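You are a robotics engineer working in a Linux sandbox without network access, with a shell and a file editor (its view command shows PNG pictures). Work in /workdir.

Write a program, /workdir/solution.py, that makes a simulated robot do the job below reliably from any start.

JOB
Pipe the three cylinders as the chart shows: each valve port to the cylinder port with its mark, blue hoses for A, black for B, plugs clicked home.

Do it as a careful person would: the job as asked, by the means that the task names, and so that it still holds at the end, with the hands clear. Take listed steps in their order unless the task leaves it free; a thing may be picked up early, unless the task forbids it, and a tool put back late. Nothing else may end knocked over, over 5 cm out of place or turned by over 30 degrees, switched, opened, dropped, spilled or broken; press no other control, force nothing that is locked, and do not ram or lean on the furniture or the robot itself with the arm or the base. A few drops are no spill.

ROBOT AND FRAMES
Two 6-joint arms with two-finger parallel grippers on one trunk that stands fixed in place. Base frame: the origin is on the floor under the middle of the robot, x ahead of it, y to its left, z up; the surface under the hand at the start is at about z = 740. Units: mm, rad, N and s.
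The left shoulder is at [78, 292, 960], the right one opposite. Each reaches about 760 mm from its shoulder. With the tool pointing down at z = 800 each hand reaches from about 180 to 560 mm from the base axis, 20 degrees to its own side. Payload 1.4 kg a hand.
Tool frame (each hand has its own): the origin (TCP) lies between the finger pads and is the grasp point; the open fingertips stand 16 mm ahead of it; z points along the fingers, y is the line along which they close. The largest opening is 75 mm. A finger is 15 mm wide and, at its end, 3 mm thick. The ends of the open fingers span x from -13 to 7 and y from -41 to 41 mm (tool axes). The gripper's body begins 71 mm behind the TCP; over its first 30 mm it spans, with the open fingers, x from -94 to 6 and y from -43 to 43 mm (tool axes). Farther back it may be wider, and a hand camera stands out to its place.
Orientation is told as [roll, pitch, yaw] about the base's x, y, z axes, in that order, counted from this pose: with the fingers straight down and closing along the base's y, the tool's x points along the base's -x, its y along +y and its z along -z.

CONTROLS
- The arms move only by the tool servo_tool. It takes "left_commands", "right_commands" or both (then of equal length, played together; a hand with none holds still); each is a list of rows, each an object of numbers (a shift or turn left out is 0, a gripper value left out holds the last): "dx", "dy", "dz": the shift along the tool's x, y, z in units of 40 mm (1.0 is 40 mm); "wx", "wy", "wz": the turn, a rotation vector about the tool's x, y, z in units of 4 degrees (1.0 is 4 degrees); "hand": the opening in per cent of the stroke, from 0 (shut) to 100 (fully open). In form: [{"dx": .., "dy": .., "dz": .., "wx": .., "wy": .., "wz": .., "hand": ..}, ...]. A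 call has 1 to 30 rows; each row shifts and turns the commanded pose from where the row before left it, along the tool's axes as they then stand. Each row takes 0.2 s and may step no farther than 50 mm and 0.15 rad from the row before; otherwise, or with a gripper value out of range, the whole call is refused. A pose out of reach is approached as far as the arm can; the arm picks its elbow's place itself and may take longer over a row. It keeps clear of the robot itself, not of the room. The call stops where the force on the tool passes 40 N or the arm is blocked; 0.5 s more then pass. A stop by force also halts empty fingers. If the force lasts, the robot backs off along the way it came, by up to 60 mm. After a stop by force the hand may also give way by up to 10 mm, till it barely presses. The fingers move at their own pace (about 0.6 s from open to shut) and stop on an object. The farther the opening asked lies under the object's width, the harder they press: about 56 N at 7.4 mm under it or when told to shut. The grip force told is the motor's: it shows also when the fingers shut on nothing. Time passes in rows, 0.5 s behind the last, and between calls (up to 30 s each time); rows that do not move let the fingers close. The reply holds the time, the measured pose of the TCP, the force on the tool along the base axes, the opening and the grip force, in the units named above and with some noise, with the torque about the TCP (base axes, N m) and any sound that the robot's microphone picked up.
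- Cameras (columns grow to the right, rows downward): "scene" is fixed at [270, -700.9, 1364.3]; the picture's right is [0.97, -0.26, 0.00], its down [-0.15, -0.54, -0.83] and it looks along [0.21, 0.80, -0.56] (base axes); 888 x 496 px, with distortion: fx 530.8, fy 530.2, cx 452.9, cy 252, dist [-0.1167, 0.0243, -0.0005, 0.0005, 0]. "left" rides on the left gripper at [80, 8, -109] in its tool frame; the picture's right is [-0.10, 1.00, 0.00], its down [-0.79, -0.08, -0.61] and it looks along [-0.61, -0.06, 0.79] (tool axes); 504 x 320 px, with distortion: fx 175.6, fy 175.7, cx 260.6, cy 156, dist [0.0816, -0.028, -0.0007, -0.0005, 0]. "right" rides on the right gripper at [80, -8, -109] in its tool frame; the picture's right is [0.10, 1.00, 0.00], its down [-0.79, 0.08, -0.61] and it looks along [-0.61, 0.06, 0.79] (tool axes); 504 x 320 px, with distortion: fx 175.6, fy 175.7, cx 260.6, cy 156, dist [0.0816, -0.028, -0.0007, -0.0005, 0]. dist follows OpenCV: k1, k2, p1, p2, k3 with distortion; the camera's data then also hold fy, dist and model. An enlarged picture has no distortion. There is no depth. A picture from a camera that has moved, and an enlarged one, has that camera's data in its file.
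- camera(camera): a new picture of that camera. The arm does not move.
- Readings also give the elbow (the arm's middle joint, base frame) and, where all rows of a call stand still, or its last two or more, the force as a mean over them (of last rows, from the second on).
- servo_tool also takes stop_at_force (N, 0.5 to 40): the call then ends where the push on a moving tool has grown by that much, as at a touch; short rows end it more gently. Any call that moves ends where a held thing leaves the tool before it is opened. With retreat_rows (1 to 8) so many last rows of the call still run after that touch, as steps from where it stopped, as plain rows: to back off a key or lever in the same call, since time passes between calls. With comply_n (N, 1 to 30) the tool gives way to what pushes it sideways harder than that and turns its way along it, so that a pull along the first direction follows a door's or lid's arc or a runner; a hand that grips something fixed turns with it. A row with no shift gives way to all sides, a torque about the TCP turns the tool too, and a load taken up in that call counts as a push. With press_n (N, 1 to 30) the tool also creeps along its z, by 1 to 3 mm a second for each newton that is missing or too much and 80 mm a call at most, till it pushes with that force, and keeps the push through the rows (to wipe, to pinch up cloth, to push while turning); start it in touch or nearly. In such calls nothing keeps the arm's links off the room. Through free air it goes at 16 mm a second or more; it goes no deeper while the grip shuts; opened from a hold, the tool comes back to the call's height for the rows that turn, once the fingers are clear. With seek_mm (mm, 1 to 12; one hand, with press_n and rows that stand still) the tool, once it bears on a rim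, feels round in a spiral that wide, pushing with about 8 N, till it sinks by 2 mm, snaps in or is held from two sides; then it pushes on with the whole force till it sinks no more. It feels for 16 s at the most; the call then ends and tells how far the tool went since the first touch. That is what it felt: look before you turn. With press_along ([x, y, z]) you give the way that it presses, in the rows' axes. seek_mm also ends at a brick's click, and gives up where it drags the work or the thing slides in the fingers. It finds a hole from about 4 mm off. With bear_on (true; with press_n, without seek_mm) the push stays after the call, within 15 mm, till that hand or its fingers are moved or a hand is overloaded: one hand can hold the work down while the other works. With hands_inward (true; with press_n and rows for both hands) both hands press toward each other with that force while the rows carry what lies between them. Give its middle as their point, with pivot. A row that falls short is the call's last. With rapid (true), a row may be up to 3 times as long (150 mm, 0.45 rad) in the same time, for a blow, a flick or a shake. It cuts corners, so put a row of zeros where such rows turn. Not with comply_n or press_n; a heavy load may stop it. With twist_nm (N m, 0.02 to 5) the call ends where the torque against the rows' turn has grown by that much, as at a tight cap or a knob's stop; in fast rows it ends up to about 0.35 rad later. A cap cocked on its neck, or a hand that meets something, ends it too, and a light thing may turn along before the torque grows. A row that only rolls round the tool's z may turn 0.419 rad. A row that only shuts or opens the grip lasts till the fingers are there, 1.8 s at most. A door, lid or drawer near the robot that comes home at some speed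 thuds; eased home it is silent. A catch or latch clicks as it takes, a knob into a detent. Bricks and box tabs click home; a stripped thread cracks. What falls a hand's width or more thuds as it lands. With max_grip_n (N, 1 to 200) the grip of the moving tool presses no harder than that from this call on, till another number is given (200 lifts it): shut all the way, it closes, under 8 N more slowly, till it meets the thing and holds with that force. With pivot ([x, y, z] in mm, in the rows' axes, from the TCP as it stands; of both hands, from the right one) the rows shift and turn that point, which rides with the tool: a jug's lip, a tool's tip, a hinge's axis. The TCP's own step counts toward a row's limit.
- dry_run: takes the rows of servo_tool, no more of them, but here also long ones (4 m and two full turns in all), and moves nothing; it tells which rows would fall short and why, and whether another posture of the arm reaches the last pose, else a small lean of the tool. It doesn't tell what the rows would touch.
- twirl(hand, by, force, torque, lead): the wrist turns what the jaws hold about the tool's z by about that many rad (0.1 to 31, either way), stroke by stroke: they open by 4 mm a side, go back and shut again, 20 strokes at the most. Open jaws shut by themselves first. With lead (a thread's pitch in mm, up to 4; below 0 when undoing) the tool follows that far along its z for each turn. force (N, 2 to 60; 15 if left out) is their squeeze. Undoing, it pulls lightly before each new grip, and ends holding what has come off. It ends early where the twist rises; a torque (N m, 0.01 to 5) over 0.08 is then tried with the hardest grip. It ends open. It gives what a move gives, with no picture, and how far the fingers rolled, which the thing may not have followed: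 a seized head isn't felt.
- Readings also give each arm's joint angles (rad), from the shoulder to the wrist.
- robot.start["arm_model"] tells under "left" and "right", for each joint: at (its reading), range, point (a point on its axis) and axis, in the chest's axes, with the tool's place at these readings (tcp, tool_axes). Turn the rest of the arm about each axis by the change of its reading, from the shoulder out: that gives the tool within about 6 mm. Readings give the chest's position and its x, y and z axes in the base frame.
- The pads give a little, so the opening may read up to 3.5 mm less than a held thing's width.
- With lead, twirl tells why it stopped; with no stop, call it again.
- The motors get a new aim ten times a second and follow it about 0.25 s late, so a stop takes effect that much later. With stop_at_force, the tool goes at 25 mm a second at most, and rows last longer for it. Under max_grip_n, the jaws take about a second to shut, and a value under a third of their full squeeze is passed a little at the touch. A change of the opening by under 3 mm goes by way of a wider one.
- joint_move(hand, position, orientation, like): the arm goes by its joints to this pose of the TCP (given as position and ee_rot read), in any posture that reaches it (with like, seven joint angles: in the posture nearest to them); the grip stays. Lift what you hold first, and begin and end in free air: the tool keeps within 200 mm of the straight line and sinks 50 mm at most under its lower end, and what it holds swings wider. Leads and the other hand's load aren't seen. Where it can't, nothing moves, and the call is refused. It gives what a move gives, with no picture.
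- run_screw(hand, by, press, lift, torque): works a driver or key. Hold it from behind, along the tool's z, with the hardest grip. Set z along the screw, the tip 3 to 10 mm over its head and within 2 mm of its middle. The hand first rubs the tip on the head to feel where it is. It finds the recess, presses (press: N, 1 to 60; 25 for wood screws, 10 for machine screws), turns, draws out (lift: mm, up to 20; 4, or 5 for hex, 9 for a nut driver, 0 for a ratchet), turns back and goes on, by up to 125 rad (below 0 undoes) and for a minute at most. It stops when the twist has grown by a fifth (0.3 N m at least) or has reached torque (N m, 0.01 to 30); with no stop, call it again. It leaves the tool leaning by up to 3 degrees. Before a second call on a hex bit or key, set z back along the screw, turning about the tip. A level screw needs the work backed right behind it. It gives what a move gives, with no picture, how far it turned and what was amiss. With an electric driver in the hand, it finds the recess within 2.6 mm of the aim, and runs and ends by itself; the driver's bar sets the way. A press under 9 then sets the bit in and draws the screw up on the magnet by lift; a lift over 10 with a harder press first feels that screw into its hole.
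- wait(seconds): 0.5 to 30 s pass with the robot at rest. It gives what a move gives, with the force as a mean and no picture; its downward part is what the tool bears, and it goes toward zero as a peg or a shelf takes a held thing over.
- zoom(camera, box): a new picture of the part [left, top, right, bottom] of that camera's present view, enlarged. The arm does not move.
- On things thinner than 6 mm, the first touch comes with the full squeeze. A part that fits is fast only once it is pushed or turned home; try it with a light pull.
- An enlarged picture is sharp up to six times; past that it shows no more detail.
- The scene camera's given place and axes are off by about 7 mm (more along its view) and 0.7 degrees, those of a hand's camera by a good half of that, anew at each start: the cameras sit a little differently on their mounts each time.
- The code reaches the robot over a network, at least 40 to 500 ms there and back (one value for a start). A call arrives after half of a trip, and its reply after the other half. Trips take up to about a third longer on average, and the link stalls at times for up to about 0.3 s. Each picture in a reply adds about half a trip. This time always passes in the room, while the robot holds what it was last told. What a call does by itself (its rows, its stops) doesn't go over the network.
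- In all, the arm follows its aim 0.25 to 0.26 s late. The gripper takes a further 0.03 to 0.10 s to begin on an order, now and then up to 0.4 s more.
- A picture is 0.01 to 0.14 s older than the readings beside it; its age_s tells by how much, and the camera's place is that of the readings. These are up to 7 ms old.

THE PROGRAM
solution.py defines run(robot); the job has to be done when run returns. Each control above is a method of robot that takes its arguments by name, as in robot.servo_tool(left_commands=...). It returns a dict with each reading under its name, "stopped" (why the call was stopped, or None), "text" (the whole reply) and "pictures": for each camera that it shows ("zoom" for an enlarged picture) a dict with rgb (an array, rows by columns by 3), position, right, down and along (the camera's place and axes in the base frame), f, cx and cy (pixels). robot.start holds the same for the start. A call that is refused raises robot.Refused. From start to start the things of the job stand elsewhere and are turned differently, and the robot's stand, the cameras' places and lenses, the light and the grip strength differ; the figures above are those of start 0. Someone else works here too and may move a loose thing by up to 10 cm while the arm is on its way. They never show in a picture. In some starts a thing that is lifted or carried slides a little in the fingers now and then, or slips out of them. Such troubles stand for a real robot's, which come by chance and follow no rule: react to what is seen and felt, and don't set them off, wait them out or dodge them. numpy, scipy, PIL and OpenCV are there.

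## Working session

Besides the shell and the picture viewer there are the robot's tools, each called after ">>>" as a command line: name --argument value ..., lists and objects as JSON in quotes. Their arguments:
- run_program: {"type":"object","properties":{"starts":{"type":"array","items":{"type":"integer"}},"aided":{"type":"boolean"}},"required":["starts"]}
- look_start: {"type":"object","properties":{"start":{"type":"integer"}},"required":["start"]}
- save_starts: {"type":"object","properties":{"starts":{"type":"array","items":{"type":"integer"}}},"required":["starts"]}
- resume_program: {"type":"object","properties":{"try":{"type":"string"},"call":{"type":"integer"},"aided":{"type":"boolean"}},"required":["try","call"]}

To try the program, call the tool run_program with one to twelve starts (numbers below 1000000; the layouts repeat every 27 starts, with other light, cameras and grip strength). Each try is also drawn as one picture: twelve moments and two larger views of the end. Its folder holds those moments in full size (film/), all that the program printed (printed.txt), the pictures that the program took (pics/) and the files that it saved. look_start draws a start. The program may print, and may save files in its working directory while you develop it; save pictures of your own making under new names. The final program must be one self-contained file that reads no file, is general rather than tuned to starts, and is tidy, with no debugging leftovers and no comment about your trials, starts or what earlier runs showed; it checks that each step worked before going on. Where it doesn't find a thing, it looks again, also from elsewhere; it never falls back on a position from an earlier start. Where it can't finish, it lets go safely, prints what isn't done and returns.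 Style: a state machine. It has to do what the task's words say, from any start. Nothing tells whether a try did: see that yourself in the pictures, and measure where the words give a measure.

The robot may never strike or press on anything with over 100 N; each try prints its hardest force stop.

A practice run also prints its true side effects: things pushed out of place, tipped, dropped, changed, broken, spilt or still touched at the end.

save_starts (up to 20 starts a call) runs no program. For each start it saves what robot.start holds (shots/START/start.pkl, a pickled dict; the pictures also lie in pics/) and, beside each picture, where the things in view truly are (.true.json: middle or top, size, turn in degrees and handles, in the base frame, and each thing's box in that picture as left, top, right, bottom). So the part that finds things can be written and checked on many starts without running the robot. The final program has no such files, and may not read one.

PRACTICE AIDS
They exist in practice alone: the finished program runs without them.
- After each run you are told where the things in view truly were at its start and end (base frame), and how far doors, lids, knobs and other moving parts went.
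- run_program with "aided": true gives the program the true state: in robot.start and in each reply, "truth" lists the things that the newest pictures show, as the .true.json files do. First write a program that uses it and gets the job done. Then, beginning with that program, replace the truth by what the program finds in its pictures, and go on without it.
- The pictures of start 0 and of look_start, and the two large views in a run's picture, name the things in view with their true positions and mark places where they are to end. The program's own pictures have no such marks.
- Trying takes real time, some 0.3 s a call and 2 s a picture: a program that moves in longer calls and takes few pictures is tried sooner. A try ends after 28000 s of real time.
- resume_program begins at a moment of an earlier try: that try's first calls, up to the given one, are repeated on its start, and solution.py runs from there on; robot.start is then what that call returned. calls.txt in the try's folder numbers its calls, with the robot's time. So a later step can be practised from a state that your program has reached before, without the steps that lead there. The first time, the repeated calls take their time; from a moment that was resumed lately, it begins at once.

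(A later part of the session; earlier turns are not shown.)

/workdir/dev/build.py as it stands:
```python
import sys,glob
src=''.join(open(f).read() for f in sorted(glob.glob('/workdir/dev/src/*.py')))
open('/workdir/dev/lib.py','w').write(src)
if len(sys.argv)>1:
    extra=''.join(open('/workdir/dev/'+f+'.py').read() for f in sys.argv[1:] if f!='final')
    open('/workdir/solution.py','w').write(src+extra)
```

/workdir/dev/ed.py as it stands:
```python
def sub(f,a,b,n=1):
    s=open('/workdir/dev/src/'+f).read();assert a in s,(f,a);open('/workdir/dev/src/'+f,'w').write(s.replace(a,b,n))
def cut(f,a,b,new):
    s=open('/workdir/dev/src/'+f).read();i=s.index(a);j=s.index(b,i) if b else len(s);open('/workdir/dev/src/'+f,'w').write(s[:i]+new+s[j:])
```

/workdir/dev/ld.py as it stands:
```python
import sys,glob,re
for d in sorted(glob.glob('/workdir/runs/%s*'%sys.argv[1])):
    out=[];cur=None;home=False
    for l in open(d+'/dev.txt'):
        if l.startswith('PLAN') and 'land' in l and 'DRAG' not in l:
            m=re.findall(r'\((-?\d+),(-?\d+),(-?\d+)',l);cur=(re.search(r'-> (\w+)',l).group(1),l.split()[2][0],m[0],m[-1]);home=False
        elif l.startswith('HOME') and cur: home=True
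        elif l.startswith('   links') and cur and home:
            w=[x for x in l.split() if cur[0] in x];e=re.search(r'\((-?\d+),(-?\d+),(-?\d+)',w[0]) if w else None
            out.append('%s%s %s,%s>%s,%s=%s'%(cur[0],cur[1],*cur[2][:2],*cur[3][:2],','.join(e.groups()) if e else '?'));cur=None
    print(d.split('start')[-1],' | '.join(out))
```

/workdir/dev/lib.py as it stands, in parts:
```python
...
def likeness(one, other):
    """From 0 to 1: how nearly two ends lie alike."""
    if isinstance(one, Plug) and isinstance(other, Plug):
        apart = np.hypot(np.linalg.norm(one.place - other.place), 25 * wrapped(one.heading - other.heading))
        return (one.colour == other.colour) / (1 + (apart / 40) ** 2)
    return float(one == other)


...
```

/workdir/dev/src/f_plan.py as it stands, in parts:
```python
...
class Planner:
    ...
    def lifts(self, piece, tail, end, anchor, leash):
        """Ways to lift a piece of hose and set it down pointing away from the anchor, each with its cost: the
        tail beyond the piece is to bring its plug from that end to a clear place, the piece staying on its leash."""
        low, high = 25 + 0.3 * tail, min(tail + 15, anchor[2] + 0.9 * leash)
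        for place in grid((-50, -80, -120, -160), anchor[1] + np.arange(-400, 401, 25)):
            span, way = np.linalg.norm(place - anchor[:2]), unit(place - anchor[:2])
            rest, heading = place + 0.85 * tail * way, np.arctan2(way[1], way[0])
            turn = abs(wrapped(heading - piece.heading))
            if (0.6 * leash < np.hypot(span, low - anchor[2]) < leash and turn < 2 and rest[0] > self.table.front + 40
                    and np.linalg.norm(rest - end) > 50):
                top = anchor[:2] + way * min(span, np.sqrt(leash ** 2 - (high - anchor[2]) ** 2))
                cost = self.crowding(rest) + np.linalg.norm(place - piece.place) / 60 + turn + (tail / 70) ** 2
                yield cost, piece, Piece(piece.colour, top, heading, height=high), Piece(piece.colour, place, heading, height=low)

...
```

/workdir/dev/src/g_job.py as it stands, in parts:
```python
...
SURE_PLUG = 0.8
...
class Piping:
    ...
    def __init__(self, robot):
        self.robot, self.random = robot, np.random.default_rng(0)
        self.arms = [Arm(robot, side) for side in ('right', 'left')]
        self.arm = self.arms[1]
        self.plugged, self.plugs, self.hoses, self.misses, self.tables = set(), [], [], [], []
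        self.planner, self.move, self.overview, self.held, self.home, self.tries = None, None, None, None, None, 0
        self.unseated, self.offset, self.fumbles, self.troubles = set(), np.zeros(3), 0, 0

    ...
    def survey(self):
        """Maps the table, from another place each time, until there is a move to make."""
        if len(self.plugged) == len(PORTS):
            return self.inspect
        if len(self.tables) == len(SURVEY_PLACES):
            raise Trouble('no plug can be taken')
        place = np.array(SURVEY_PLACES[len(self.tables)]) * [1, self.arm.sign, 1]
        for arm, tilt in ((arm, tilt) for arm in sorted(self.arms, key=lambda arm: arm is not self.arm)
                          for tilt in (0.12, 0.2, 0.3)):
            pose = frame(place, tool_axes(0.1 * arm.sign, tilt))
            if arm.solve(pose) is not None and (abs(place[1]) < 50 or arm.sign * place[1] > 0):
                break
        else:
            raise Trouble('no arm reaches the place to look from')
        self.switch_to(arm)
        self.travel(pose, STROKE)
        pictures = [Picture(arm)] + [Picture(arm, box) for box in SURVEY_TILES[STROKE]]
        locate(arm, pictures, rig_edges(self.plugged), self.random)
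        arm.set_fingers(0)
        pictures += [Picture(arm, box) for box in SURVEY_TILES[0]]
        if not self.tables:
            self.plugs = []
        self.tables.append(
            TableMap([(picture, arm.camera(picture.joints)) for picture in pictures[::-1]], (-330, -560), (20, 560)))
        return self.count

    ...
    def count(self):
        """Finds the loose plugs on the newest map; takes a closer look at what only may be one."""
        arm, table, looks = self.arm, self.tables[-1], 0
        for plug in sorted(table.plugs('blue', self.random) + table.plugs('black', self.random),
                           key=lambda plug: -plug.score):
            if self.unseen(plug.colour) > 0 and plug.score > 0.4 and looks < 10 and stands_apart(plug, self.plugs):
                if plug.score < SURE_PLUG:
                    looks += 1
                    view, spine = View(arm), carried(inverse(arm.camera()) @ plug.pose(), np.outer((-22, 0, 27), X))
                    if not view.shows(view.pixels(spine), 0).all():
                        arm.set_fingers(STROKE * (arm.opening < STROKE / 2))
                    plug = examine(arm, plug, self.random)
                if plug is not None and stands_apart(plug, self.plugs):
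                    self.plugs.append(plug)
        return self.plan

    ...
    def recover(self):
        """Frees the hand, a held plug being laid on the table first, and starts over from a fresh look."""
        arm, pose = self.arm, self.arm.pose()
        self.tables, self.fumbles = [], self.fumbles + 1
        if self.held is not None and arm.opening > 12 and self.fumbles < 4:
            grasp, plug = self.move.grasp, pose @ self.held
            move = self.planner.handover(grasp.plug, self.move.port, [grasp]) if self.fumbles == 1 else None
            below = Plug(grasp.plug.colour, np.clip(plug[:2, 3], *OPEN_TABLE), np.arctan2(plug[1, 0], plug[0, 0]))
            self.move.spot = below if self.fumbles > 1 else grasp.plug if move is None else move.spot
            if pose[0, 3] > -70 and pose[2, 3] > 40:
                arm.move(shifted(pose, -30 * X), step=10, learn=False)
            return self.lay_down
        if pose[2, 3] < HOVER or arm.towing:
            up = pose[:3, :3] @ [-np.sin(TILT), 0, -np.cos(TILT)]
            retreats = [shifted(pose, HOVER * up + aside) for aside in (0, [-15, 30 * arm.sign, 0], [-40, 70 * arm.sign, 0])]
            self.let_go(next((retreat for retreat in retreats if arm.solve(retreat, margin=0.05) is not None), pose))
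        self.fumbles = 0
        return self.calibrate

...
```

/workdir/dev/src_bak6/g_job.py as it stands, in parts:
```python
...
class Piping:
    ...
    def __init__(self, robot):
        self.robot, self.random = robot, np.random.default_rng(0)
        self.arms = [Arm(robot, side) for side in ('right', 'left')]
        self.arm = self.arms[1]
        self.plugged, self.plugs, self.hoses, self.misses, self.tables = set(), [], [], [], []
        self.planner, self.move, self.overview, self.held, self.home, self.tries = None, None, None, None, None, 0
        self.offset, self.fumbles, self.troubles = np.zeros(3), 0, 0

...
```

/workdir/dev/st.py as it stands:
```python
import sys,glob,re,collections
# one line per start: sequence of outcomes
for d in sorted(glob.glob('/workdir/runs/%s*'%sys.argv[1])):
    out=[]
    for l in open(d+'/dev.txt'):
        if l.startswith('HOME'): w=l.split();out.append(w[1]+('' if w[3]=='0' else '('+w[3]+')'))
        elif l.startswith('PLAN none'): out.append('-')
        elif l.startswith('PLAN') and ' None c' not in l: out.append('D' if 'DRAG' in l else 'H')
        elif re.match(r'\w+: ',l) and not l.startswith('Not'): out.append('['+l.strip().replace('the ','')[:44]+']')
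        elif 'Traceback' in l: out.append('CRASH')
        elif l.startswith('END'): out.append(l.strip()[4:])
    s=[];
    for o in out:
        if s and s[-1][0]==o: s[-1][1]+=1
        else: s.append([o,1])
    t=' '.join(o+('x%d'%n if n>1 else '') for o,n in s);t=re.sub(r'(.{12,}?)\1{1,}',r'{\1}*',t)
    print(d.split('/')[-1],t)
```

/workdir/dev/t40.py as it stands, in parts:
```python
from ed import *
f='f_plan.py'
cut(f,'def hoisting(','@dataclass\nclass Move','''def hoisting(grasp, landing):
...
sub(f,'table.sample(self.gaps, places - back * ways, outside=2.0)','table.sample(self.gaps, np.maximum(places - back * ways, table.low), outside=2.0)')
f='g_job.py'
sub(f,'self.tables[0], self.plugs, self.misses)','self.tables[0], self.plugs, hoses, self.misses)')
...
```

View /workdir/v/a.png

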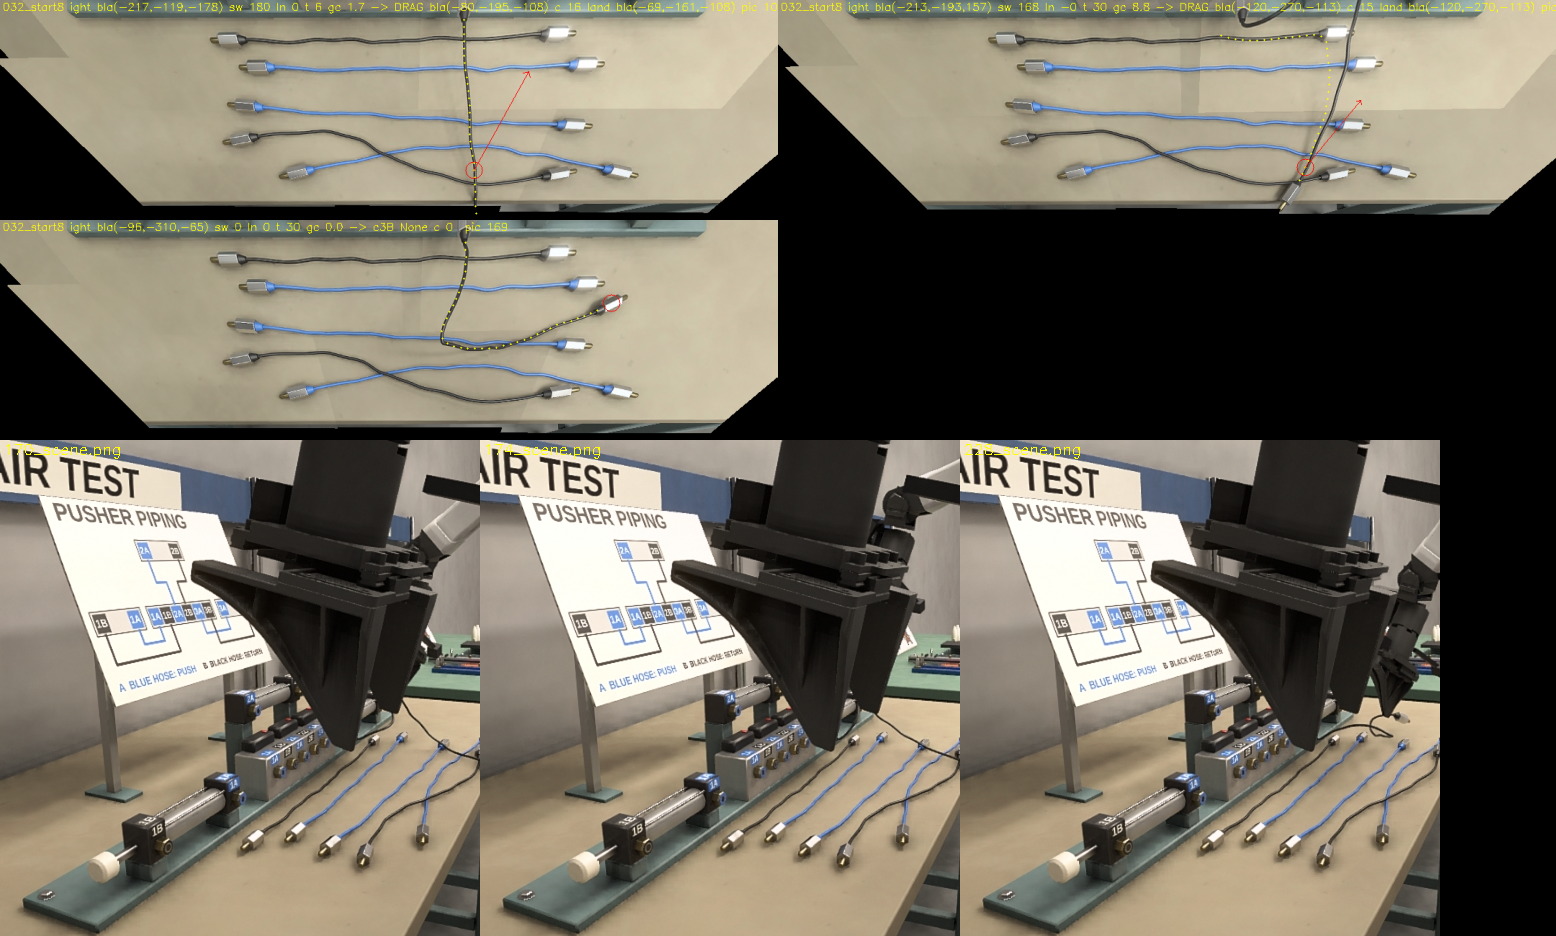

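```bash
cd /workdir/dev; python3 - <<'EOF'
from ed import *
sub('f_plan.py',"low, high = 25 + 0.3 * tail, min(tail + 15, anchor[2] + 0.9 * leash)","high = min(tail + 15, anchor[2] + 0.9 * leash)\n        low = min(0.6 * tail + 10, high)")
sub('g_job.py',"""        if not self.tables:
            self.plugs = []
""","""        if not self.tables:
            self.familiar, self.plugs = self.plugs, []
""")
sub('g_job.py',"""                if plug.score < SURE_PLUG:
""","""                known = next((old for old in self.familiar if likeness(old, plug) > 0.98), None)
                if known is not None:
                    plug = replace(plug, height=known.height, dip=known.dip)
                elif plug.score < SURE_PLUG:
""")
sub('g_job.py',"self.plugged, self.plugs, self.hoses, self.misses, self.tables = set(), [], [], [], []","self.plugged, self.unseated = set(), set()\n        self.plugs, self.familiar, self.hoses, self.misses, self.tables = [], [], [], [], []")
sub('g_job.py',"self.unseated, self.offset, self.fumbles, self.troubles = set(), np.zeros(3), 0, 0","self.offset, self.fumbles, self.troubles = np.zeros(3), 0, 0")
sub('g_job.py',"self.tables, self.fumbles = [], self.fumbles + 1","self.tables, self.plugs, self.fumbles = [], [], self.fumbles + 1")
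EOF
python3 build.py hooks lim
```

```text
(no output)
```

>>> run_program --starts '[16,17,18,19,20,21,23,24]'

```text
start 16: the program ran to its end; ended at 1220 s after 765 calls; force stops 0; side effects: none; picture: runs/033_start16/film.png
truly, at the start (base frame, mm): blue air hose middle [364.0, -255.0, 744.0]; blue hose plug middle [298.0, -37.0, 748.0], turned 18.0 degrees; blue hose plug middle [417.0, -477.0, 748.0], turned -162.0 degrees; black air hose middle [330.0, -12.0, 743.0]; black hose plug middle [305.0, 213.0, 748.0], turned 13.0 degrees; black hose plug middle [338.0, -237.0, 748.0], turned -166.0 degrees; blue air hose middle [394.0, -165.0, 743.0]; blue hose plug middle [383.0, 62.0, 748.0], turned 3.0 degrees; blue hose plug middle [432.0, -389.0, 748.0], turned -163.0 degrees; black air hose middle [419.0, -64.0, 743.0]; black hose plug middle [420.0, 164.0, 748.0], turned -2.0 degrees; black hose plug middle [441.0, -291.0, 749.0], turned -170.0 degrees; blue air hose middle [445.0, -170.0, 743.0]; blue hose plug middle [439.0, 59.0, 748.0], turned 1.0 degrees; blue hose plug middle [452.0, -398.0, 748.0], turned -177.0 degrees; black air hose middle [485.0, -97.0, 743.0]
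truly, at the end (base frame, mm): blue air hose middle [414.0, -33.0, 793.0]; blue hose plug middle [495.0, -81.0, 790.0], turned -90.0 degrees; blue hose plug middle [545.0, -28.0, 868.0], turned -90.0 degrees; black air hose middle [412.0, -166.0, 796.0]; black hose plug middle [495.0, -119.0, 790.0], turned -90.0 degrees; black hose plug middle [546.0, -172.0, 868.0], turned -90.0 degrees; blue air hose middle [381.0, -235.0, 764.0]; blue hose plug middle [494.0, -300.0, 790.0], turned -90.0 degrees; blue hose plug middle [496.0, -157.0, 790.0], turned -90.0 degrees; black air hose middle [403.0, 100.0, 763.0]; black hose plug middle [495.0, -43.0, 790.0], turned -90.0 degrees; black hose plug middle [495.0, 245.0, 790.0], turned -90.0 degrees; blue air hose middle [379.0, 60.0, 764.0]; blue hose plug middle [495.0, -5.0, 790.0], turned -90.0 degrees; blue hose plug middle [495.0, 100.0, 790.0], turned -90.0 degrees; black air hose middle [395.0, -317.0, 765.0]
12 plugged

start 17: the program ran to its end; ended at 1389 s after 819 calls; force stops 0; side effects: none; picture: runs/033_start17/film.png
truly, at the start (base frame, mm): blue air hose middle [260.0, 60.0, 743.0]; blue hose plug middle [250.0, 289.0, 748.0], turned 3.0 degrees; blue hose plug middle [270.0, -168.0, 748.0], turned -177.0 degrees; black air hose middle [309.0, 53.0, 744.0]; black hose plug middle [294.0, 280.0, 748.0], turned 2.0 degrees; black hose plug middle [353.0, -170.0, 748.0], turned -161.0 degrees; blue air hose middle [318.0, -31.0, 743.0]; blue hose plug middle [332.0, 197.0, 748.0], turned -4.0 degrees; blue hose plug middle [303.0, -258.0, 748.0], turned 179.0 degrees; black air hose middle [398.0, 122.0, 744.0]; black hose plug middle [376.0, 347.0, 748.0], turned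 9.0 degrees; black hose plug middle [454.0, -96.0, 748.0], turned -157.0 degrees; blue air hose middle [428.0, -25.0, 743.0]; blue hose plug middle [442.0, 203.0, 748.0], turned -3.0 degrees; blue hose plug middle [412.0, -253.0, 748.0], turned 172.0 degrees; black air hose middle [373.0, 61.0, 744.0]
truly, at the end (base frame, mm): blue air hose middle [363.0, 70.0, 795.0]; blue hose plug middle [445.0, 19.0, 790.0], turned -90.0 degrees; blue hose plug middle [495.0, 72.0, 868.0], turned -90.0 degrees; black air hose middle [341.0, -217.0, 770.0]; black hose plug middle [445.0, -345.0, 790.0], turned -91.0 degrees; black hose plug middle [445.0, -95.0, 790.0], turned -89.0 degrees; blue air hose middle [329.0, 151.0, 763.0]; blue hose plug middle [445.0, 95.0, 790.0], turned -90.0 degrees; blue hose plug middle [445.0, 200.0, 790.0], turned -90.0 degrees; black air hose middle [410.0, -105.0, 837.0]; black hose plug middle [495.0, -72.0, 868.0], turned 90.0 degrees; black hose plug middle [445.0, -19.0, 790.0], turned -90.0 degrees; blue air hose middle [348.0, -127.0, 783.0]; blue hose plug middle [445.0, -200.0, 790.0], turned -92.0 degrees; blue hose plug middle [445.0, -57.0, 790.0], turned -90.0 degrees; black air hose middle [348.0, 201.0, 772.0]
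12 plugged

start 18: the program ran to its end; ended at 1464 s after 767 calls; force stops 0; side effects: none; picture: runs/033_start18/film.png
truly, at the start (base frame, mm): blue air hose middle [330.0, -66.0, 743.0]; blue hose plug middle [326.0, 163.0, 748.0], turned 4.0 degrees; blue hose plug middle [332.0, -294.0, 748.0], turned -179.0 degrees; black air hose middle [325.0, 90.0, 743.0]; black hose plug middle [359.0, 316.0, 748.0], turned -9.0 degrees; black hose plug middle [291.0, -136.0, 748.0], turned 171.0 degrees; blue air hose middle [384.0, -59.0, 743.0]; blue hose plug middle [392.0, 169.0, 748.0], turned -2.0 degrees; blue hose plug middle [376.0, -288.0, 748.0], turned 178.0 degrees; black air hose middle [422.0, 106.0, 743.0]; black hose plug middle [443.0, 334.0, 748.0], turned -5.0 degrees; black hose plug middle [402.0, -121.0, 748.0], turned 175.0 degrees; blue air hose middle [436.0, -114.0, 743.0]; blue hose plug middle [432.0, 114.0, 748.0], turned 1.0 degrees; blue hose plug middle [440.0, -343.0, 748.0], turned -179.0 degrees; black air hose middle [491.0, 17.0, 743.0]
truly, at the end (base frame, mm): blue air hose middle [413.0, 65.0, 794.0]; blue hose plug middle [495.0, 19.0, 790.0], turned -90.0 degrees; blue hose plug middle [545.0, 72.0, 868.0], turned -89.0 degrees; black air hose middle [398.0, 199.0, 774.0]; black hose plug middle [495.0, 57.0, 790.0], turned -90.0 degrees; black hose plug middle [495.0, 345.0, 790.0], turned -89.0 degrees; blue air hose middle [382.0, 161.0, 764.0]; blue hose plug middle [495.0, 95.0, 790.0], turned -90.0 degrees; blue hose plug middle [495.0, 200.0, 790.0], turned -90.0 degrees; black air hose middle [414.0, -64.0, 793.0]; black hose plug middle [495.0, -19.0, 790.0], turned -90.0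 degrees; black hose plug middle [545.0, -72.0, 868.0], turned -89.0 degrees; blue air hose middle [385.0, -143.0, 764.0]; blue hose plug middle [495.0, -200.0, 790.0], turned -89.0 degrees; blue hose plug middle [495.0, -57.0, 790.0], turned -90.0 degrees; black air hose middle [392.0, -222.0, 766.0]
12 plugged

start 19: the program ran to its end; ended at 1361 s after 752 calls; force stops 0; side effects: none; picture: runs/033_start19/film.png
truly, at the start (base frame, mm): blue air hose middle [317.0, -212.0, 744.0]; blue hose plug middle [306.0, 15.0, 749.0], turned 9.0 degrees; blue hose plug middle [310.0, -440.0, 748.0], turned 177.0 degrees; black air hose middle [334.0, 18.0, 743.0]; black hose plug middle [380.0, 241.0, 748.0], turned -10.0 degrees; black hose plug middle [297.0, -204.0, 748.0], turned -174.0 degrees; blue air hose middle [327.0, -92.0, 744.0]; blue hose plug middle [310.0, 131.0, 748.0], turned -8.0 degrees; blue hose plug middle [346.0, -314.0, 748.0], turned 167.0 degrees; black air hose middle [417.0, -49.0, 743.0]; black hose plug middle [421.0, 179.0, 748.0], turned -1.0 degrees; black hose plug middle [412.0, -278.0, 748.0], turned 179.0 degrees; blue air hose middle [453.0, -135.0, 743.0]; blue hose plug middle [449.0, 94.0, 748.0], turned 1.0 degrees; blue hose plug middle [457.0, -363.0, 748.0], turned -179.0 degrees; black air hose middle [480.0, -12.0, 743.0]
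truly, at the end (base frame, mm): blue air hose middle [385.0, 23.0, 764.0]; blue hose plug middle [495.0, -5.0, 790.0], turned -90.0 degrees; blue hose plug middle [495.0, 100.0, 790.0], turned -90.0 degrees; black air hose middle [411.0, -163.0, 798.0]; black hose plug middle [545.0, -172.0, 868.0], turned -91.0 degrees; black hose plug middle [495.0, -119.0, 790.0], turned -89.0 degrees; blue air hose middle [414.0, -26.0, 796.0]; blue hose plug middle [496.0, -81.0, 790.0], turned -90.0 degrees; blue hose plug middle [545.0, -28.0, 868.0], turned -90.0 degrees; black air hose middle [393.0, -318.0, 763.0]; black hose plug middle [496.0, -445.0, 790.0], turned -91.0 degrees; black hose plug middle [496.0, -195.0, 790.0], turned -90.0 degrees; blue air hose middle [380.0, -218.0, 765.0]; blue hose plug middle [496.0, -300.0, 790.0], turned -89.0 degrees; blue hose plug middle [496.0, -157.0, 790.0], turned -90.0 degrees; black air hose middle [403.0, 102.0, 763.0]
12 plugged

start 20: the program ran to its end; ended at 1709 s after 949 calls; force stops 0; side effects: none; picture: runs/033_start20/film.png
truly, at the start (base frame, mm): blue air hose middle [268.0, -49.0, 743.0]; blue hose plug middle [250.0, 179.0, 748.0], turned 5.0 degrees; blue hose plug middle [286.0, -277.0, 748.0], turned -175.0 degrees; black air hose middle [349.0, 186.0, 744.0]; black hose plug middle [394.0, 409.0, 748.0], turned -8.0 degrees; black hose plug middle [279.0, -31.0, 749.0], turned 159.0 degrees; blue air hose middle [286.0, 73.0, 743.0]; blue hose plug middle [261.0, 300.0, 748.0], turned 6.0 degrees; blue hose plug middle [312.0, -154.0, 748.0], turned -172.0 degrees; black air hose middle [359.0, 111.0, 743.0]; black hose plug middle [345.0, 338.0, 748.0], turned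 3.0 degrees; black hose plug middle [359.0, -117.0, 748.0], turned -178.0 degrees; blue air hose middle [395.0, -52.0, 743.0]; blue hose plug middle [377.0, 175.0, 748.0], turned 10.0 degrees; blue hose plug middle [397.0, -281.0, 748.0], turned 180.0 degrees; black air hose middle [404.0, 55.0, 743.0]
truly, at the end (base frame, mm): blue air hose middle [332.0, 210.0, 784.0]; blue hose plug middle [445.0, 145.0, 790.0], turned 90.0 degrees; blue hose plug middle [445.0, 250.0, 790.0], turned -89.0 degrees; black air hose middle [385.0, -45.0, 819.0]; black hose plug middle [495.0, -22.0, 868.0], turned -74.0 degrees; black hose plug middle [445.0, 31.0, 790.0], turned -92.0 degrees; blue air hose middle [360.0, 105.0, 794.0]; blue hose plug middle [445.0, 69.0, 790.0], turned -90.0 degrees; blue hose plug middle [495.0, 122.0, 868.0], turned -90.0 degrees; black air hose middle [344.0, -173.0, 764.0]; black hose plug middle [445.0, -295.0, 790.0], turned -90.0 degrees; black hose plug middle [445.0, -45.0, 790.0], turned -90.0 degrees; blue air hose middle [331.0, -64.0, 764.0]; blue hose plug middle [446.0, -150.0, 790.0], turned -90.0 degrees; blue hose plug middle [445.0, -7.0, 790.0], turned -90.0 degrees; black air hose middle [371.0, 224.0, 768.0]
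12 plugged

start 21: the program ran to its end; ended at 1569 s after 823 calls; force stops 0; side effects: none; picture: runs/033_start21/film.png
truly, at the start (base frame, mm): blue air hose middle [252.0, -175.0, 743.0]; blue hose plug middle [255.0, 53.0, 748.0], turned -1.0 degrees; blue hose plug middle [249.0, -404.0, 748.0], turned 179.0 degrees; black air hose middle [306.0, -23.0, 743.0]; black hose plug middle [311.0, 206.0, 748.0], turned -1.0 degrees; black hose plug middle [301.0, -251.0, 748.0], turned 179.0 degrees; blue air hose middle [329.0, -221.0, 743.0]; blue hose plug middle [336.0, 7.0, 748.0], turned 1.0 degrees; blue hose plug middle [318.0, -450.0, 748.0], turned 177.0 degrees; black air hose middle [374.0, -117.0, 743.0]; black hose plug middle [388.0, 111.0, 748.0], turned -4.0 degrees; black hose plug middle [362.0, -345.0, 748.0], turned 176.0 degrees; blue air hose middle [383.0, -191.0, 744.0]; blue hose plug middle [366.0, 37.0, 748.0], turned 9.0 degrees; blue hose plug middle [387.0, -420.0, 748.0], turned -180.0 degrees; black air hose middle [435.0, -110.0, 743.0]
truly, at the end (base frame, mm): blue air hose middle [362.0, -85.0, 796.0]; blue hose plug middle [445.0, -131.0, 790.0], turned -90.0 degrees; blue hose plug middle [495.0, -78.0, 868.0], turned -89.0 degrees; black air hose middle [360.0, -206.0, 795.0]; black hose plug middle [445.0, -169.0, 790.0], turned -90.0 degrees; black hose plug middle [495.0, -222.0, 868.0], turned -91.0 degrees; blue air hose middle [328.0, -4.0, 763.0]; blue hose plug middle [445.0, -55.0, 790.0], turned -90.0 degrees; blue hose plug middle [445.0, 50.0, 790.0], turned -91.0 degrees; black air hose middle [350.0, 45.0, 773.0]; black hose plug middle [445.0, -93.0, 790.0], turned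 -90.0 degrees; black hose plug middle [445.0, 195.0, 790.0], turned -90.0 degrees; blue air hose middle [335.0, -259.0, 766.0]; blue hose plug middle [445.0, -350.0, 790.0], turned -89.0 degrees; blue hose plug middle [445.0, -207.0, 790.0], turned -90.0 degrees; black air hose middle [343.0, -371.0, 765.0]
12 plugged

start 23: the program ran to its end; ended at 1615 s after 899 calls; force stops 0; side effects: none; picture: runs/033_start23/film.png
truly, at the start (base frame, mm): blue air hose middle [271.0, -53.0, 743.0]; blue hose plug middle [263.0, 176.0, 748.0], turned 2.0 degrees; blue hose plug middle [280.0, -281.0, 748.0], turned -178.0 degrees; black air hose middle [292.0, 51.0, 743.0]; black hose plug middle [287.0, 279.0, 748.0], turned 1.0 degrees; black hose plug middle [296.0, -178.0, 748.0], turned -179.0 degrees; blue air hose middle [339.0, -47.0, 743.0]; blue hose plug middle [333.0, 181.0, 748.0], turned 2.0 degrees; blue hose plug middle [350.0, -274.0, 748.0], turned -169.0 degrees; black air hose middle [357.0, 22.0, 743.0]; black hose plug middle [350.0, 250.0, 748.0], turned 0.0 degrees; black hose plug middle [392.0, -202.0, 748.0], turned -162.0 degrees; blue air hose middle [408.0, -85.0, 744.0]; blue hose plug middle [433.0, 140.0, 748.0], turned -16.0 degrees; blue hose plug middle [414.0, -313.0, 748.0], turned -179.0 degrees; black air hose middle [409.0, 0.0, 743.0]
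truly, at the end (base frame, mm): blue air hose middle [328.0, 150.0, 775.0]; blue hose plug middle [445.0, 95.0, 790.0], turned -90.0 degrees; blue hose plug middle [445.0, 200.0, 790.0], turned -89.0 degrees; black air hose middle [363.0, -66.0, 793.0]; black hose plug middle [445.0, -19.0, 790.0], turned -90.0 degrees; black hose plug middle [495.0, -72.0, 868.0], turned -90.0 degrees; blue air hose middle [365.0, 66.0, 791.0]; blue hose plug middle [445.0, 19.0, 790.0], turned -90.0 degrees; blue hose plug middle [495.0, 72.0, 868.0], turned -90.0 degrees; black air hose middle [364.0, 203.0, 762.0]; black hose plug middle [445.0, 57.0, 790.0], turned -90.0 degrees; black hose plug middle [444.0, 345.0, 789.0], turned -90.0 degrees; blue air hose middle [345.0, -150.0, 760.0]; blue hose plug middle [445.0, -200.0, 790.0], turned -90.0 degrees; blue hose plug middle [445.0, -57.0, 790.0], turned -90.0 degrees; black air hose middle [344.0, -217.0, 766.0]
12 plugged

start 24: the program ran to its end; ended at 1383 s after 782 calls; force stops 0; side effects: none; picture: runs/033_start24/film.png
truly, at the start (base frame, mm): blue air hose middle [273.0, -105.0, 743.0]; blue hose plug middle [267.0, 123.0, 748.0], turned 2.0 degrees; blue hose plug middle [280.0, -334.0, 748.0], turned -178.0 degrees; black air hose middle [320.0, -9.0, 743.0]; black hose plug middle [328.0, 219.0, 748.0], turned -2.0 degrees; black hose plug middle [311.0, -238.0, 748.0], turned 178.0 degrees; blue air hose middle [332.0, -134.0, 744.0]; blue hose plug middle [312.0, 93.0, 748.0], turned 5.0 degrees; blue hose plug middle [346.0, -362.0, 748.0], turned -177.0 degrees; black air hose middle [443.0, 85.0, 743.0]; black hose plug middle [443.0, 314.0, 748.0], turned 0.0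 degrees; black hose plug middle [443.0, -143.0, 748.0], turned -180.0 degrees; blue air hose middle [411.0, -109.0, 744.0]; blue hose plug middle [398.0, 118.0, 748.0], turned 1.0 degrees; blue hose plug middle [409.0, -337.0, 748.0], turned -178.0 degrees; black air hose middle [399.0, -33.0, 743.0]
truly, at the end (base frame, mm): blue air hose middle [384.0, -10.0, 779.0]; blue hose plug middle [390.0, -209.0, 753.0], turned 157.0 degrees; blue hose plug middle [445.0, 150.0, 790.0], turned -90.0 degrees; black air hose middle [294.0, -86.0, 741.0]; black hose plug middle [343.0, 35.0, 750.0], turned -123.0 degrees; black hose plug middle [190.0, -112.0, 624.0], turned -81.0 degrees; blue air hose middle [284.0, -134.0, 745.0]; blue hose plug middle [366.0, -14.0, 748.0], turned 14.0 degrees; blue hose plug middle [351.0, -256.0, 748.0], turned -124.0 degrees; black air hose middle [354.0, 150.0, 762.0]; black hose plug middle [445.0, 7.0, 790.0], turned -90.0 degrees; black hose plug middle [445.0, 295.0, 790.0], turned -90.0 degrees; blue air hose middle [343.0, -205.0, 763.0]; blue hose plug middle [446.0, -250.0, 790.0], turned -89.0 degrees; blue hose plug middle [445.0, -107.0, 790.0], turned -90.0 degrees; black air hose middle [349.0, -260.0, 763.0]
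7 plugged
```

```bash
cd /workdir/dev; python3 st.py 033 | cut -c1-700; python3 ld.py 033 | cut -c1-220
```

```text
033_start16 v1B c1B v1A(1) c1A v3B c3B v3A [pick: right arm was held back on its way] c3A(3) H v2A(2) c2A(1) v2B c2B calls 765 real 1905
033_start17 v3A c3A v3B c3B v1A(1) c1A v1B c1B v2B D [drag: a place is out of left arm's reach] D H c2B v2A c2A(2) calls 819 real 2221
033_start18 v3A c3A [back_out: plug does not go into valve 3B] H c3B v3B v1A c1A v1B c1B v2A c2A v2B c2B calls 767 real 2140
033_start19 v3B c3B v3A c3A v1B c1B c1A D v1A v2A c2A Hx2 v2B(1) c2B calls 752 real 2098
033_start20 v3B c3B v3A c3A v1B c1B Hx2 c1A Dx2 - Dx3 v1A v2A c2A [pick: plug is not where it was seen] H v2B H c2B calls 949 real 2536
033_start21 v3B c3B v3A c3A [align: plug sits too badly in fingers for va] H v1A c1A c1B v1B v2A c2A Hx2 [hoist: right arm was held back on its way] v2B c2B calls 823 real 2258
033_start23 v3A [pick: right arm was held back on its way] c3A [pick: fingers shut to 0 mm, not on plug alon] v1B c1B c3B{ - [pick: plug is not where it was seen]}* D v3B c1A v1A(3) v2A [pick: left arm was held back on its way] [lay_down: left arm was held back on its way] D c2A H [pick: right arm was held back on its way] v2B c2B calls 899 real 2407
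033_start24 v3A c3A v3B c3B v1B c1B c1A(4) Dx3 - D - Dx3{ H [pick: plug is not where it was seen]}* calls 782 real 2241
16 v1Bl -99,262>-105,422=-95,429,82 | v1Al -79,157>-125,425=-111,420,70 | v3Br -30,-222>-105,-460=-121,-387,-63 | v3Ar -85,-290>-160,-422=-140,-400,-80 | v2Al -137,36>-130,384=-139,382,75 | v2Br -214,314>-160,-384=-183,-
17 v3Ar -57,-253>-105,-422=-110,-411,-86 | v3Br -116,-168>-105,-460=-115,-456,-79 | v1Al -137,197>-105,460=-158,465,94 | v1Bl -31,275>-105,422=-96,431,73 | v2Br -79,-274>-160,-384=-135,-317,-71 | v2Al -221,355>-130,384=-
18 v3Ar -77,-347>-105,-422=-83,-417,-87 | c3Br -115,68>-105,21=-82,12,71 | v1Al -125,168>-105,460=-101,450,86 | v1Bl -161,315>-105,422=-85,429,85 | v2Al -192,294>-130,384=-136,378,76 | v2Br -84,-443>-160,-384=-165,-333,-
19 v3Br -106,-174>-105,-460=-105,-448,-90 | v3Ar -60,-265>-105,-422=-103,-408,-60 | v1Bl -47,316>-105,422=-113,421,92 | c1Ar -207,-342>-105,-165=-131,-193,-82 | v2Al -207,233>-105,384=-111,395,77 | v2Br -217,-133>-160,-3
20 v3Br -109,-166>-105,-460=-69,-448,-68 | v3Ar -69,-332>-105,-422=-115,-399,-61 | v1Bl -71,232>-105,422=-108,413,83 | c1Al -185,-305>-105,-165=-135,-182,-76 | v2Al -205,249>-130,384=-143,374,81 | v2Br -119,-219>-160,-38
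21 v3Br -33,-186>-105,-460=-104,-395,-86 | v3Ar -82,-272>-105,-422=-100,-391,-59 | v1Al -106,61>-160,460=-185,461,89 | c1Bl -94,437>-105,-21=-24,5,-42 | v2Ar -216,203>-125,349=-119,325,62 | v2Br -190,266>-160,-384=-171,-
23 v3Ar -53,-317>-105,-422=-95,-413,-89 | v1Bl -120,251>-105,422=-94,419,86 | c3Br -80,225>-105,21=? | c1Ar -187,-283>-105,-165=-149,-175,-90 | v2Al -122,182>-130,384=-35,346,27 | v2Br -127,-28>-130,-384=-134,-369,-74
24 v3Ar -58,-288>-105,-422=-100,-418,-86 | v3Br -102,-211>-105,-460=-133,-397,-83 | v1Bl -25,366>-105,422=-117,395,102 | c1Ar -189,-287>-90,-130=-151,-100,-99
```

```bash
cd /workdir/dev; ls ../runs/033_start24; grep -E '^PLAN|^\w+: |HOME|links' ../runs/033_start24/dev.txt | awk '/HOME c1B/{f=1} f' | cut -c1-230 | head -40; python3 rv.py 033_start24:270:10
```

```text
calls.txt
dev.txt
film
film.png
moves.pkl
pics
printed.txt
rec
solution.py
HOME c1B tries 0 n 6
PLAN 4s right blu(-189,-287,-89|0.90) sw 0 ln 0 t 30 gc 0.0 -> c1A None c 66 land blu(-90,-130,-90|0.00) pic 296
   links blu(-200,173,91|0.96)-blu(-189,-287,-89|0.90):97 blu(-123,-318,-89|0.88)-blu(-156,141,98|0.85):97 bla(-139,269,88|0.88)-?:0
HOME c1A tries 4 n 7
PLAN 1s right blu(-127,28,-88|0.00) sw 180 ln 0 t 30 gc 0.4 -> DRAG blu(-80,-75,-97|0.00) c 5 land blu(-79,-69,-97|0.00) pic 355
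   links blu(-122,-315,-87|0.90)-blu(-162,139,100|0.74):110 blu(-151,-100,-99|0.70)-c1A:110 bla(-140,271,87|0.86)-bla(-141,145,-68|0.68):40
PLAN 2s right blu(-109,-64,-99|0.00) sw 180 ln 0 t 30 gc 0.0 -> DRAG blu(-80,-125,-96|0.00) c 2 land blu(-80,-125,-96|0.00) pic 386
   links blu(-122,-317,-89|0.86)-blu(-64,8,160|0.82):79 blu(-141,-109,-132|0.62)-c1A:79 bla(-172,-185,-87|0.63)-?:0
PLAN 2s right blu(-115,-47,-101|0.00) sw 180 ln 0 t 30 gc 0.0 -> DRAG blu(-160,0,-119|0.00) c 2 land blu(-160,0,-119|0.00) pic 417
   links blu(-121,-320,-87|0.84)-blu(-70,28,163|0.74):90 blu(-145,-136,-116|0.65)-c1A:90 bla(-155,136,144|0.76)-?:0
PLAN none 1 pic 442
   links blu(-118,-254,-65|0.86)-blu(-72,37,128|0.84):18 c1A-?:0 bla(-150,142,150|0.81)-bla(-187,-139,-71|0.76):40
PLAN 1s right blu(-145,-8,-116|0.00) sw 180 ln 0 t 30 gc 0.0 -> DRAG blu(-160,50,-127|0.00) c 3 land blu(-160,50,-127|0.00) pic 461
   links blu(-118,-254,-65|0.86)-blu(-72,37,128|0.84):33 c1A-?:0 bla(-150,142,150|0.81)-bla(-187,-139,-71|0.76):40
PLAN none 1 pic 492
   links blu(-134,-204,-66|0.95)-blu(-89,53,91|0.90):2 c1A-?:0 bla(-157,140,152|0.83)-?:0
PLAN 5s left blu(-200,32,-137|0.00) sw 0 ln 0 t 30 gc 0.3 -> DRAG blu(-80,-100,-96|0.00) c 5 land blu(-80,-100,-96|0.00) pic 521
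   links blu(-134,-204,-66|0.95)-blu(-89,53,91|0.90):62 blu(-260,-37,-126|0.67)-c1A:62 bla(-157,140,152|0.83)-?:0
PLAN 2s right blu(-66,-127,171|0.00) sw 180 ln 0 t 30 gc 0.6 -> DRAG blu(-80,-150,-95|0.00) c 5 land blu(-80,-150,-95|0.00) pic 552
   links blu(-104,35,105|0.90)-blu(-115,-209,-38|0.84):46 blu(-129,-102,154|0.76)-c1A:46
PLAN 2s right blu(-83,-121,-179|0.00) sw 180 ln 0 t 30 gc 0.0 -> DRAG blu(-80,-125,-96|0.00) c 4 land blu(-80,-125,-96|0.00) pic 573
   links blu(-114,-206,-35|0.93)-blu(-102,36,106|0.90):76 blu(-128,-115,176|0.78)-c1A:76 bla(-114,79,-73|0.81)-?:0
PLAN 1s right blu(-73,-161,-137|0.92) sw 180 ln 0 t 30 gc 8.0 -> v1A blu(-160,0,-100|0.00) c 18  pic 598
   links blu(-115,-206,-33|0.93)-blu(-102,33,106|0.90):70 blu(-73,-161,-137|0.92)-c1A:70 bla(-115,79,-73|0.78)-?:0
pick: the plug is not where it was seen
PLAN 0s right blu(-72,-162,-137|0.92) sw 192 ln 0 t 30 gc 12.2 -> v1A blu(-160,0,-100|0.00) c 22  pic 629
   links blu(-114,-207,-34|0.92)-blu(-101,32,107|0.91):79 blu(-72,-162,-137|0.92)-c1A:79
pick: the plug is not where it was seen
```

View /workdir/v/a.png

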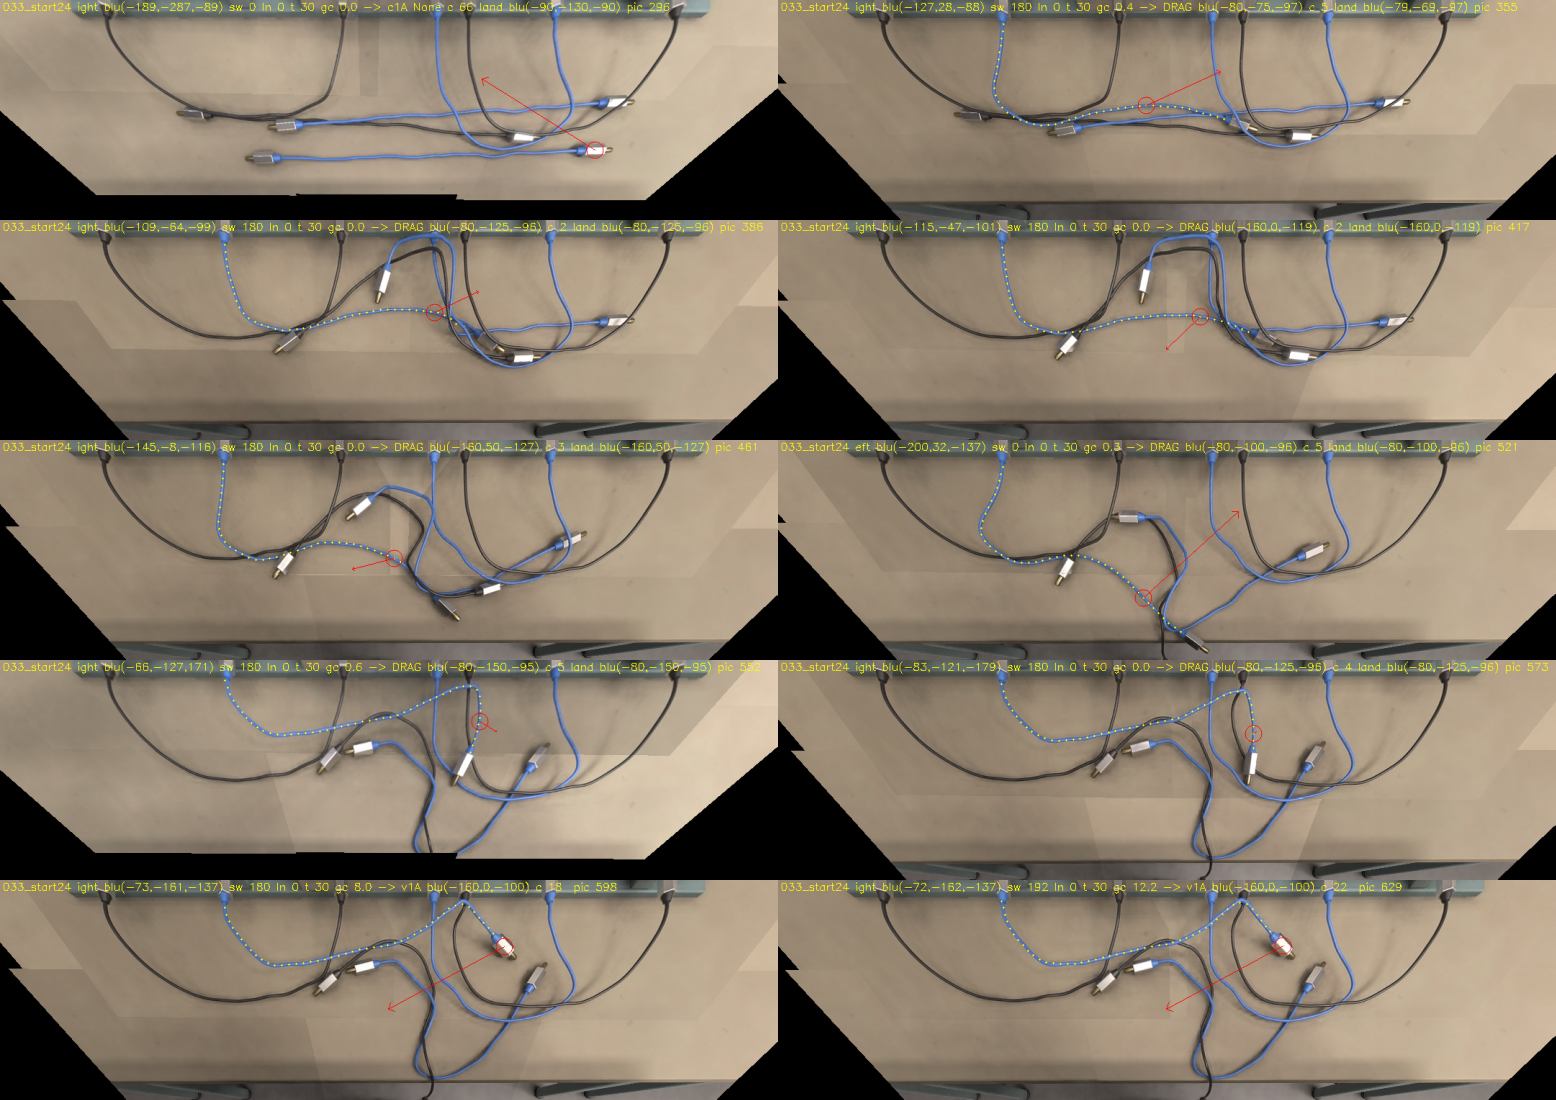

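```bash
cd /workdir/dev; grep -E '^PLAN|^\w+: |HOME' ../runs/033_start20/dev.txt | awk '/HOME c1B/{f=1} f' | cut -c1-150; python3 rv.py 033_start20:255:3 033_start20:560:5 033_start17:395:4
```

```text
HOME c1B tries 0 n 6
PLAN 2s right blu(-183,-330,-85|0.89) sw 0 ln 0 t 30 gc 0.0 -> v1A blu(-110,-270,-70|0.00) c 30  pic 216
PLAN 2s right blu(-107,-274,-57|0.69) sw 0 ln 0 t 30 gc 0.0 -> v1A blu(-185,-300,-70|0.00) c 45  pic 231
PLAN 1s left blu(-185,-305,-69|0.92) sw 0 ln 0 t 30 gc 4.1 -> c1A None c 31 land blu(-105,-165,-90|0.00) pic 244
HOME c1A tries 0 n 7
PLAN 1s right blu(-138,-119,-87|0.00) sw 180 ln 0 t 30 gc 0.0 -> DRAG blu(-80,-125,-96|0.00) c 5 land blu(-80,-125,-96|0.00) pic 287
PLAN 1s right blu(-108,-93,-89|0.00) sw 180 ln 0 t 30 gc 0.0 -> DRAG blu(-120,-25,-108|0.00) c 8 land blu(-120,-25,-108|0.00) pic 302
PLAN none 1 pic 333
PLAN 3s left blu(-206,-16,-83|0.00) sw 0 ln 0 t 30 gc 0.0 -> DRAG blu(-120,0,-110|0.00) c 7 land blu(-120,0,-110|0.00) pic 344
PLAN 1s left blu(-180,162,-125|0.00) sw 180 ln 0 t 30 gc 0.0 -> DRAG blu(-80,250,123|0.00) c 17 land blu(-79,249,123|0.00) pic 357
PLAN 2s left blu(-166,288,-126|0.00) sw 180 ln 0 t 30 gc 0.0 -> DRAG blu(-120,325,120|0.00) c 7 land blu(-120,325,120|0.00) pic 370
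PLAN 0s left blu(-172,315,-88|0.80) sw 12 ln 0 t 30 gc 1.3 -> v1A None c 1  pic 383
HOME v1A tries 0 n 8
PLAN 2s left blu(-205,249,94|0.98) sw -12 ln -0 t 30 gc 1.3 -> v2A None c 23 land blu(-130,384,90|0.00) pic 410
HOME v2A tries 0 n 9
PLAN 1s left blu(-143,374,81|0.91) sw 0 ln 0 t 30 gc 0.0 -> c2A None c 0  pic 435
HOME c2A tries 0 n 10
PLAN 1s right bla(-88,-182,-106|0.77) sw 24 ln 0 t 30 gc 5.2 -> v2B None c 11 land bla(-160,-384,-90|0.00) pic 460
pick: the plug is not where it was seen
PLAN 2s left bla(-90,267,85|0.58) sw 180 ln 0 t 30 gc 9.9 -> v2B bla(-185,0,70|0.00) c 25  pic 493
PLAN 1s right bla(-119,-219,-67|0.77) sw 0 ln 0 t 30 gc 15.2 -> v2B None c 22 land bla(-160,-384,-90|0.00) pic 508
HOME v2B tries 0 n 11
PLAN 1s right bla(-244,-307,-143|0.70) sw 192 ln 0 t -17 gc 12.6 -> c2B bla(-185,-360,-100|0.00) c 23  pic 535
PLAN 1s left bla(-192,-347,-130|0.88) sw 0 ln 22 t 30 gc 19.3 -> c2B None c 19  pic 548
HOME c2B tries 0 n 12
```

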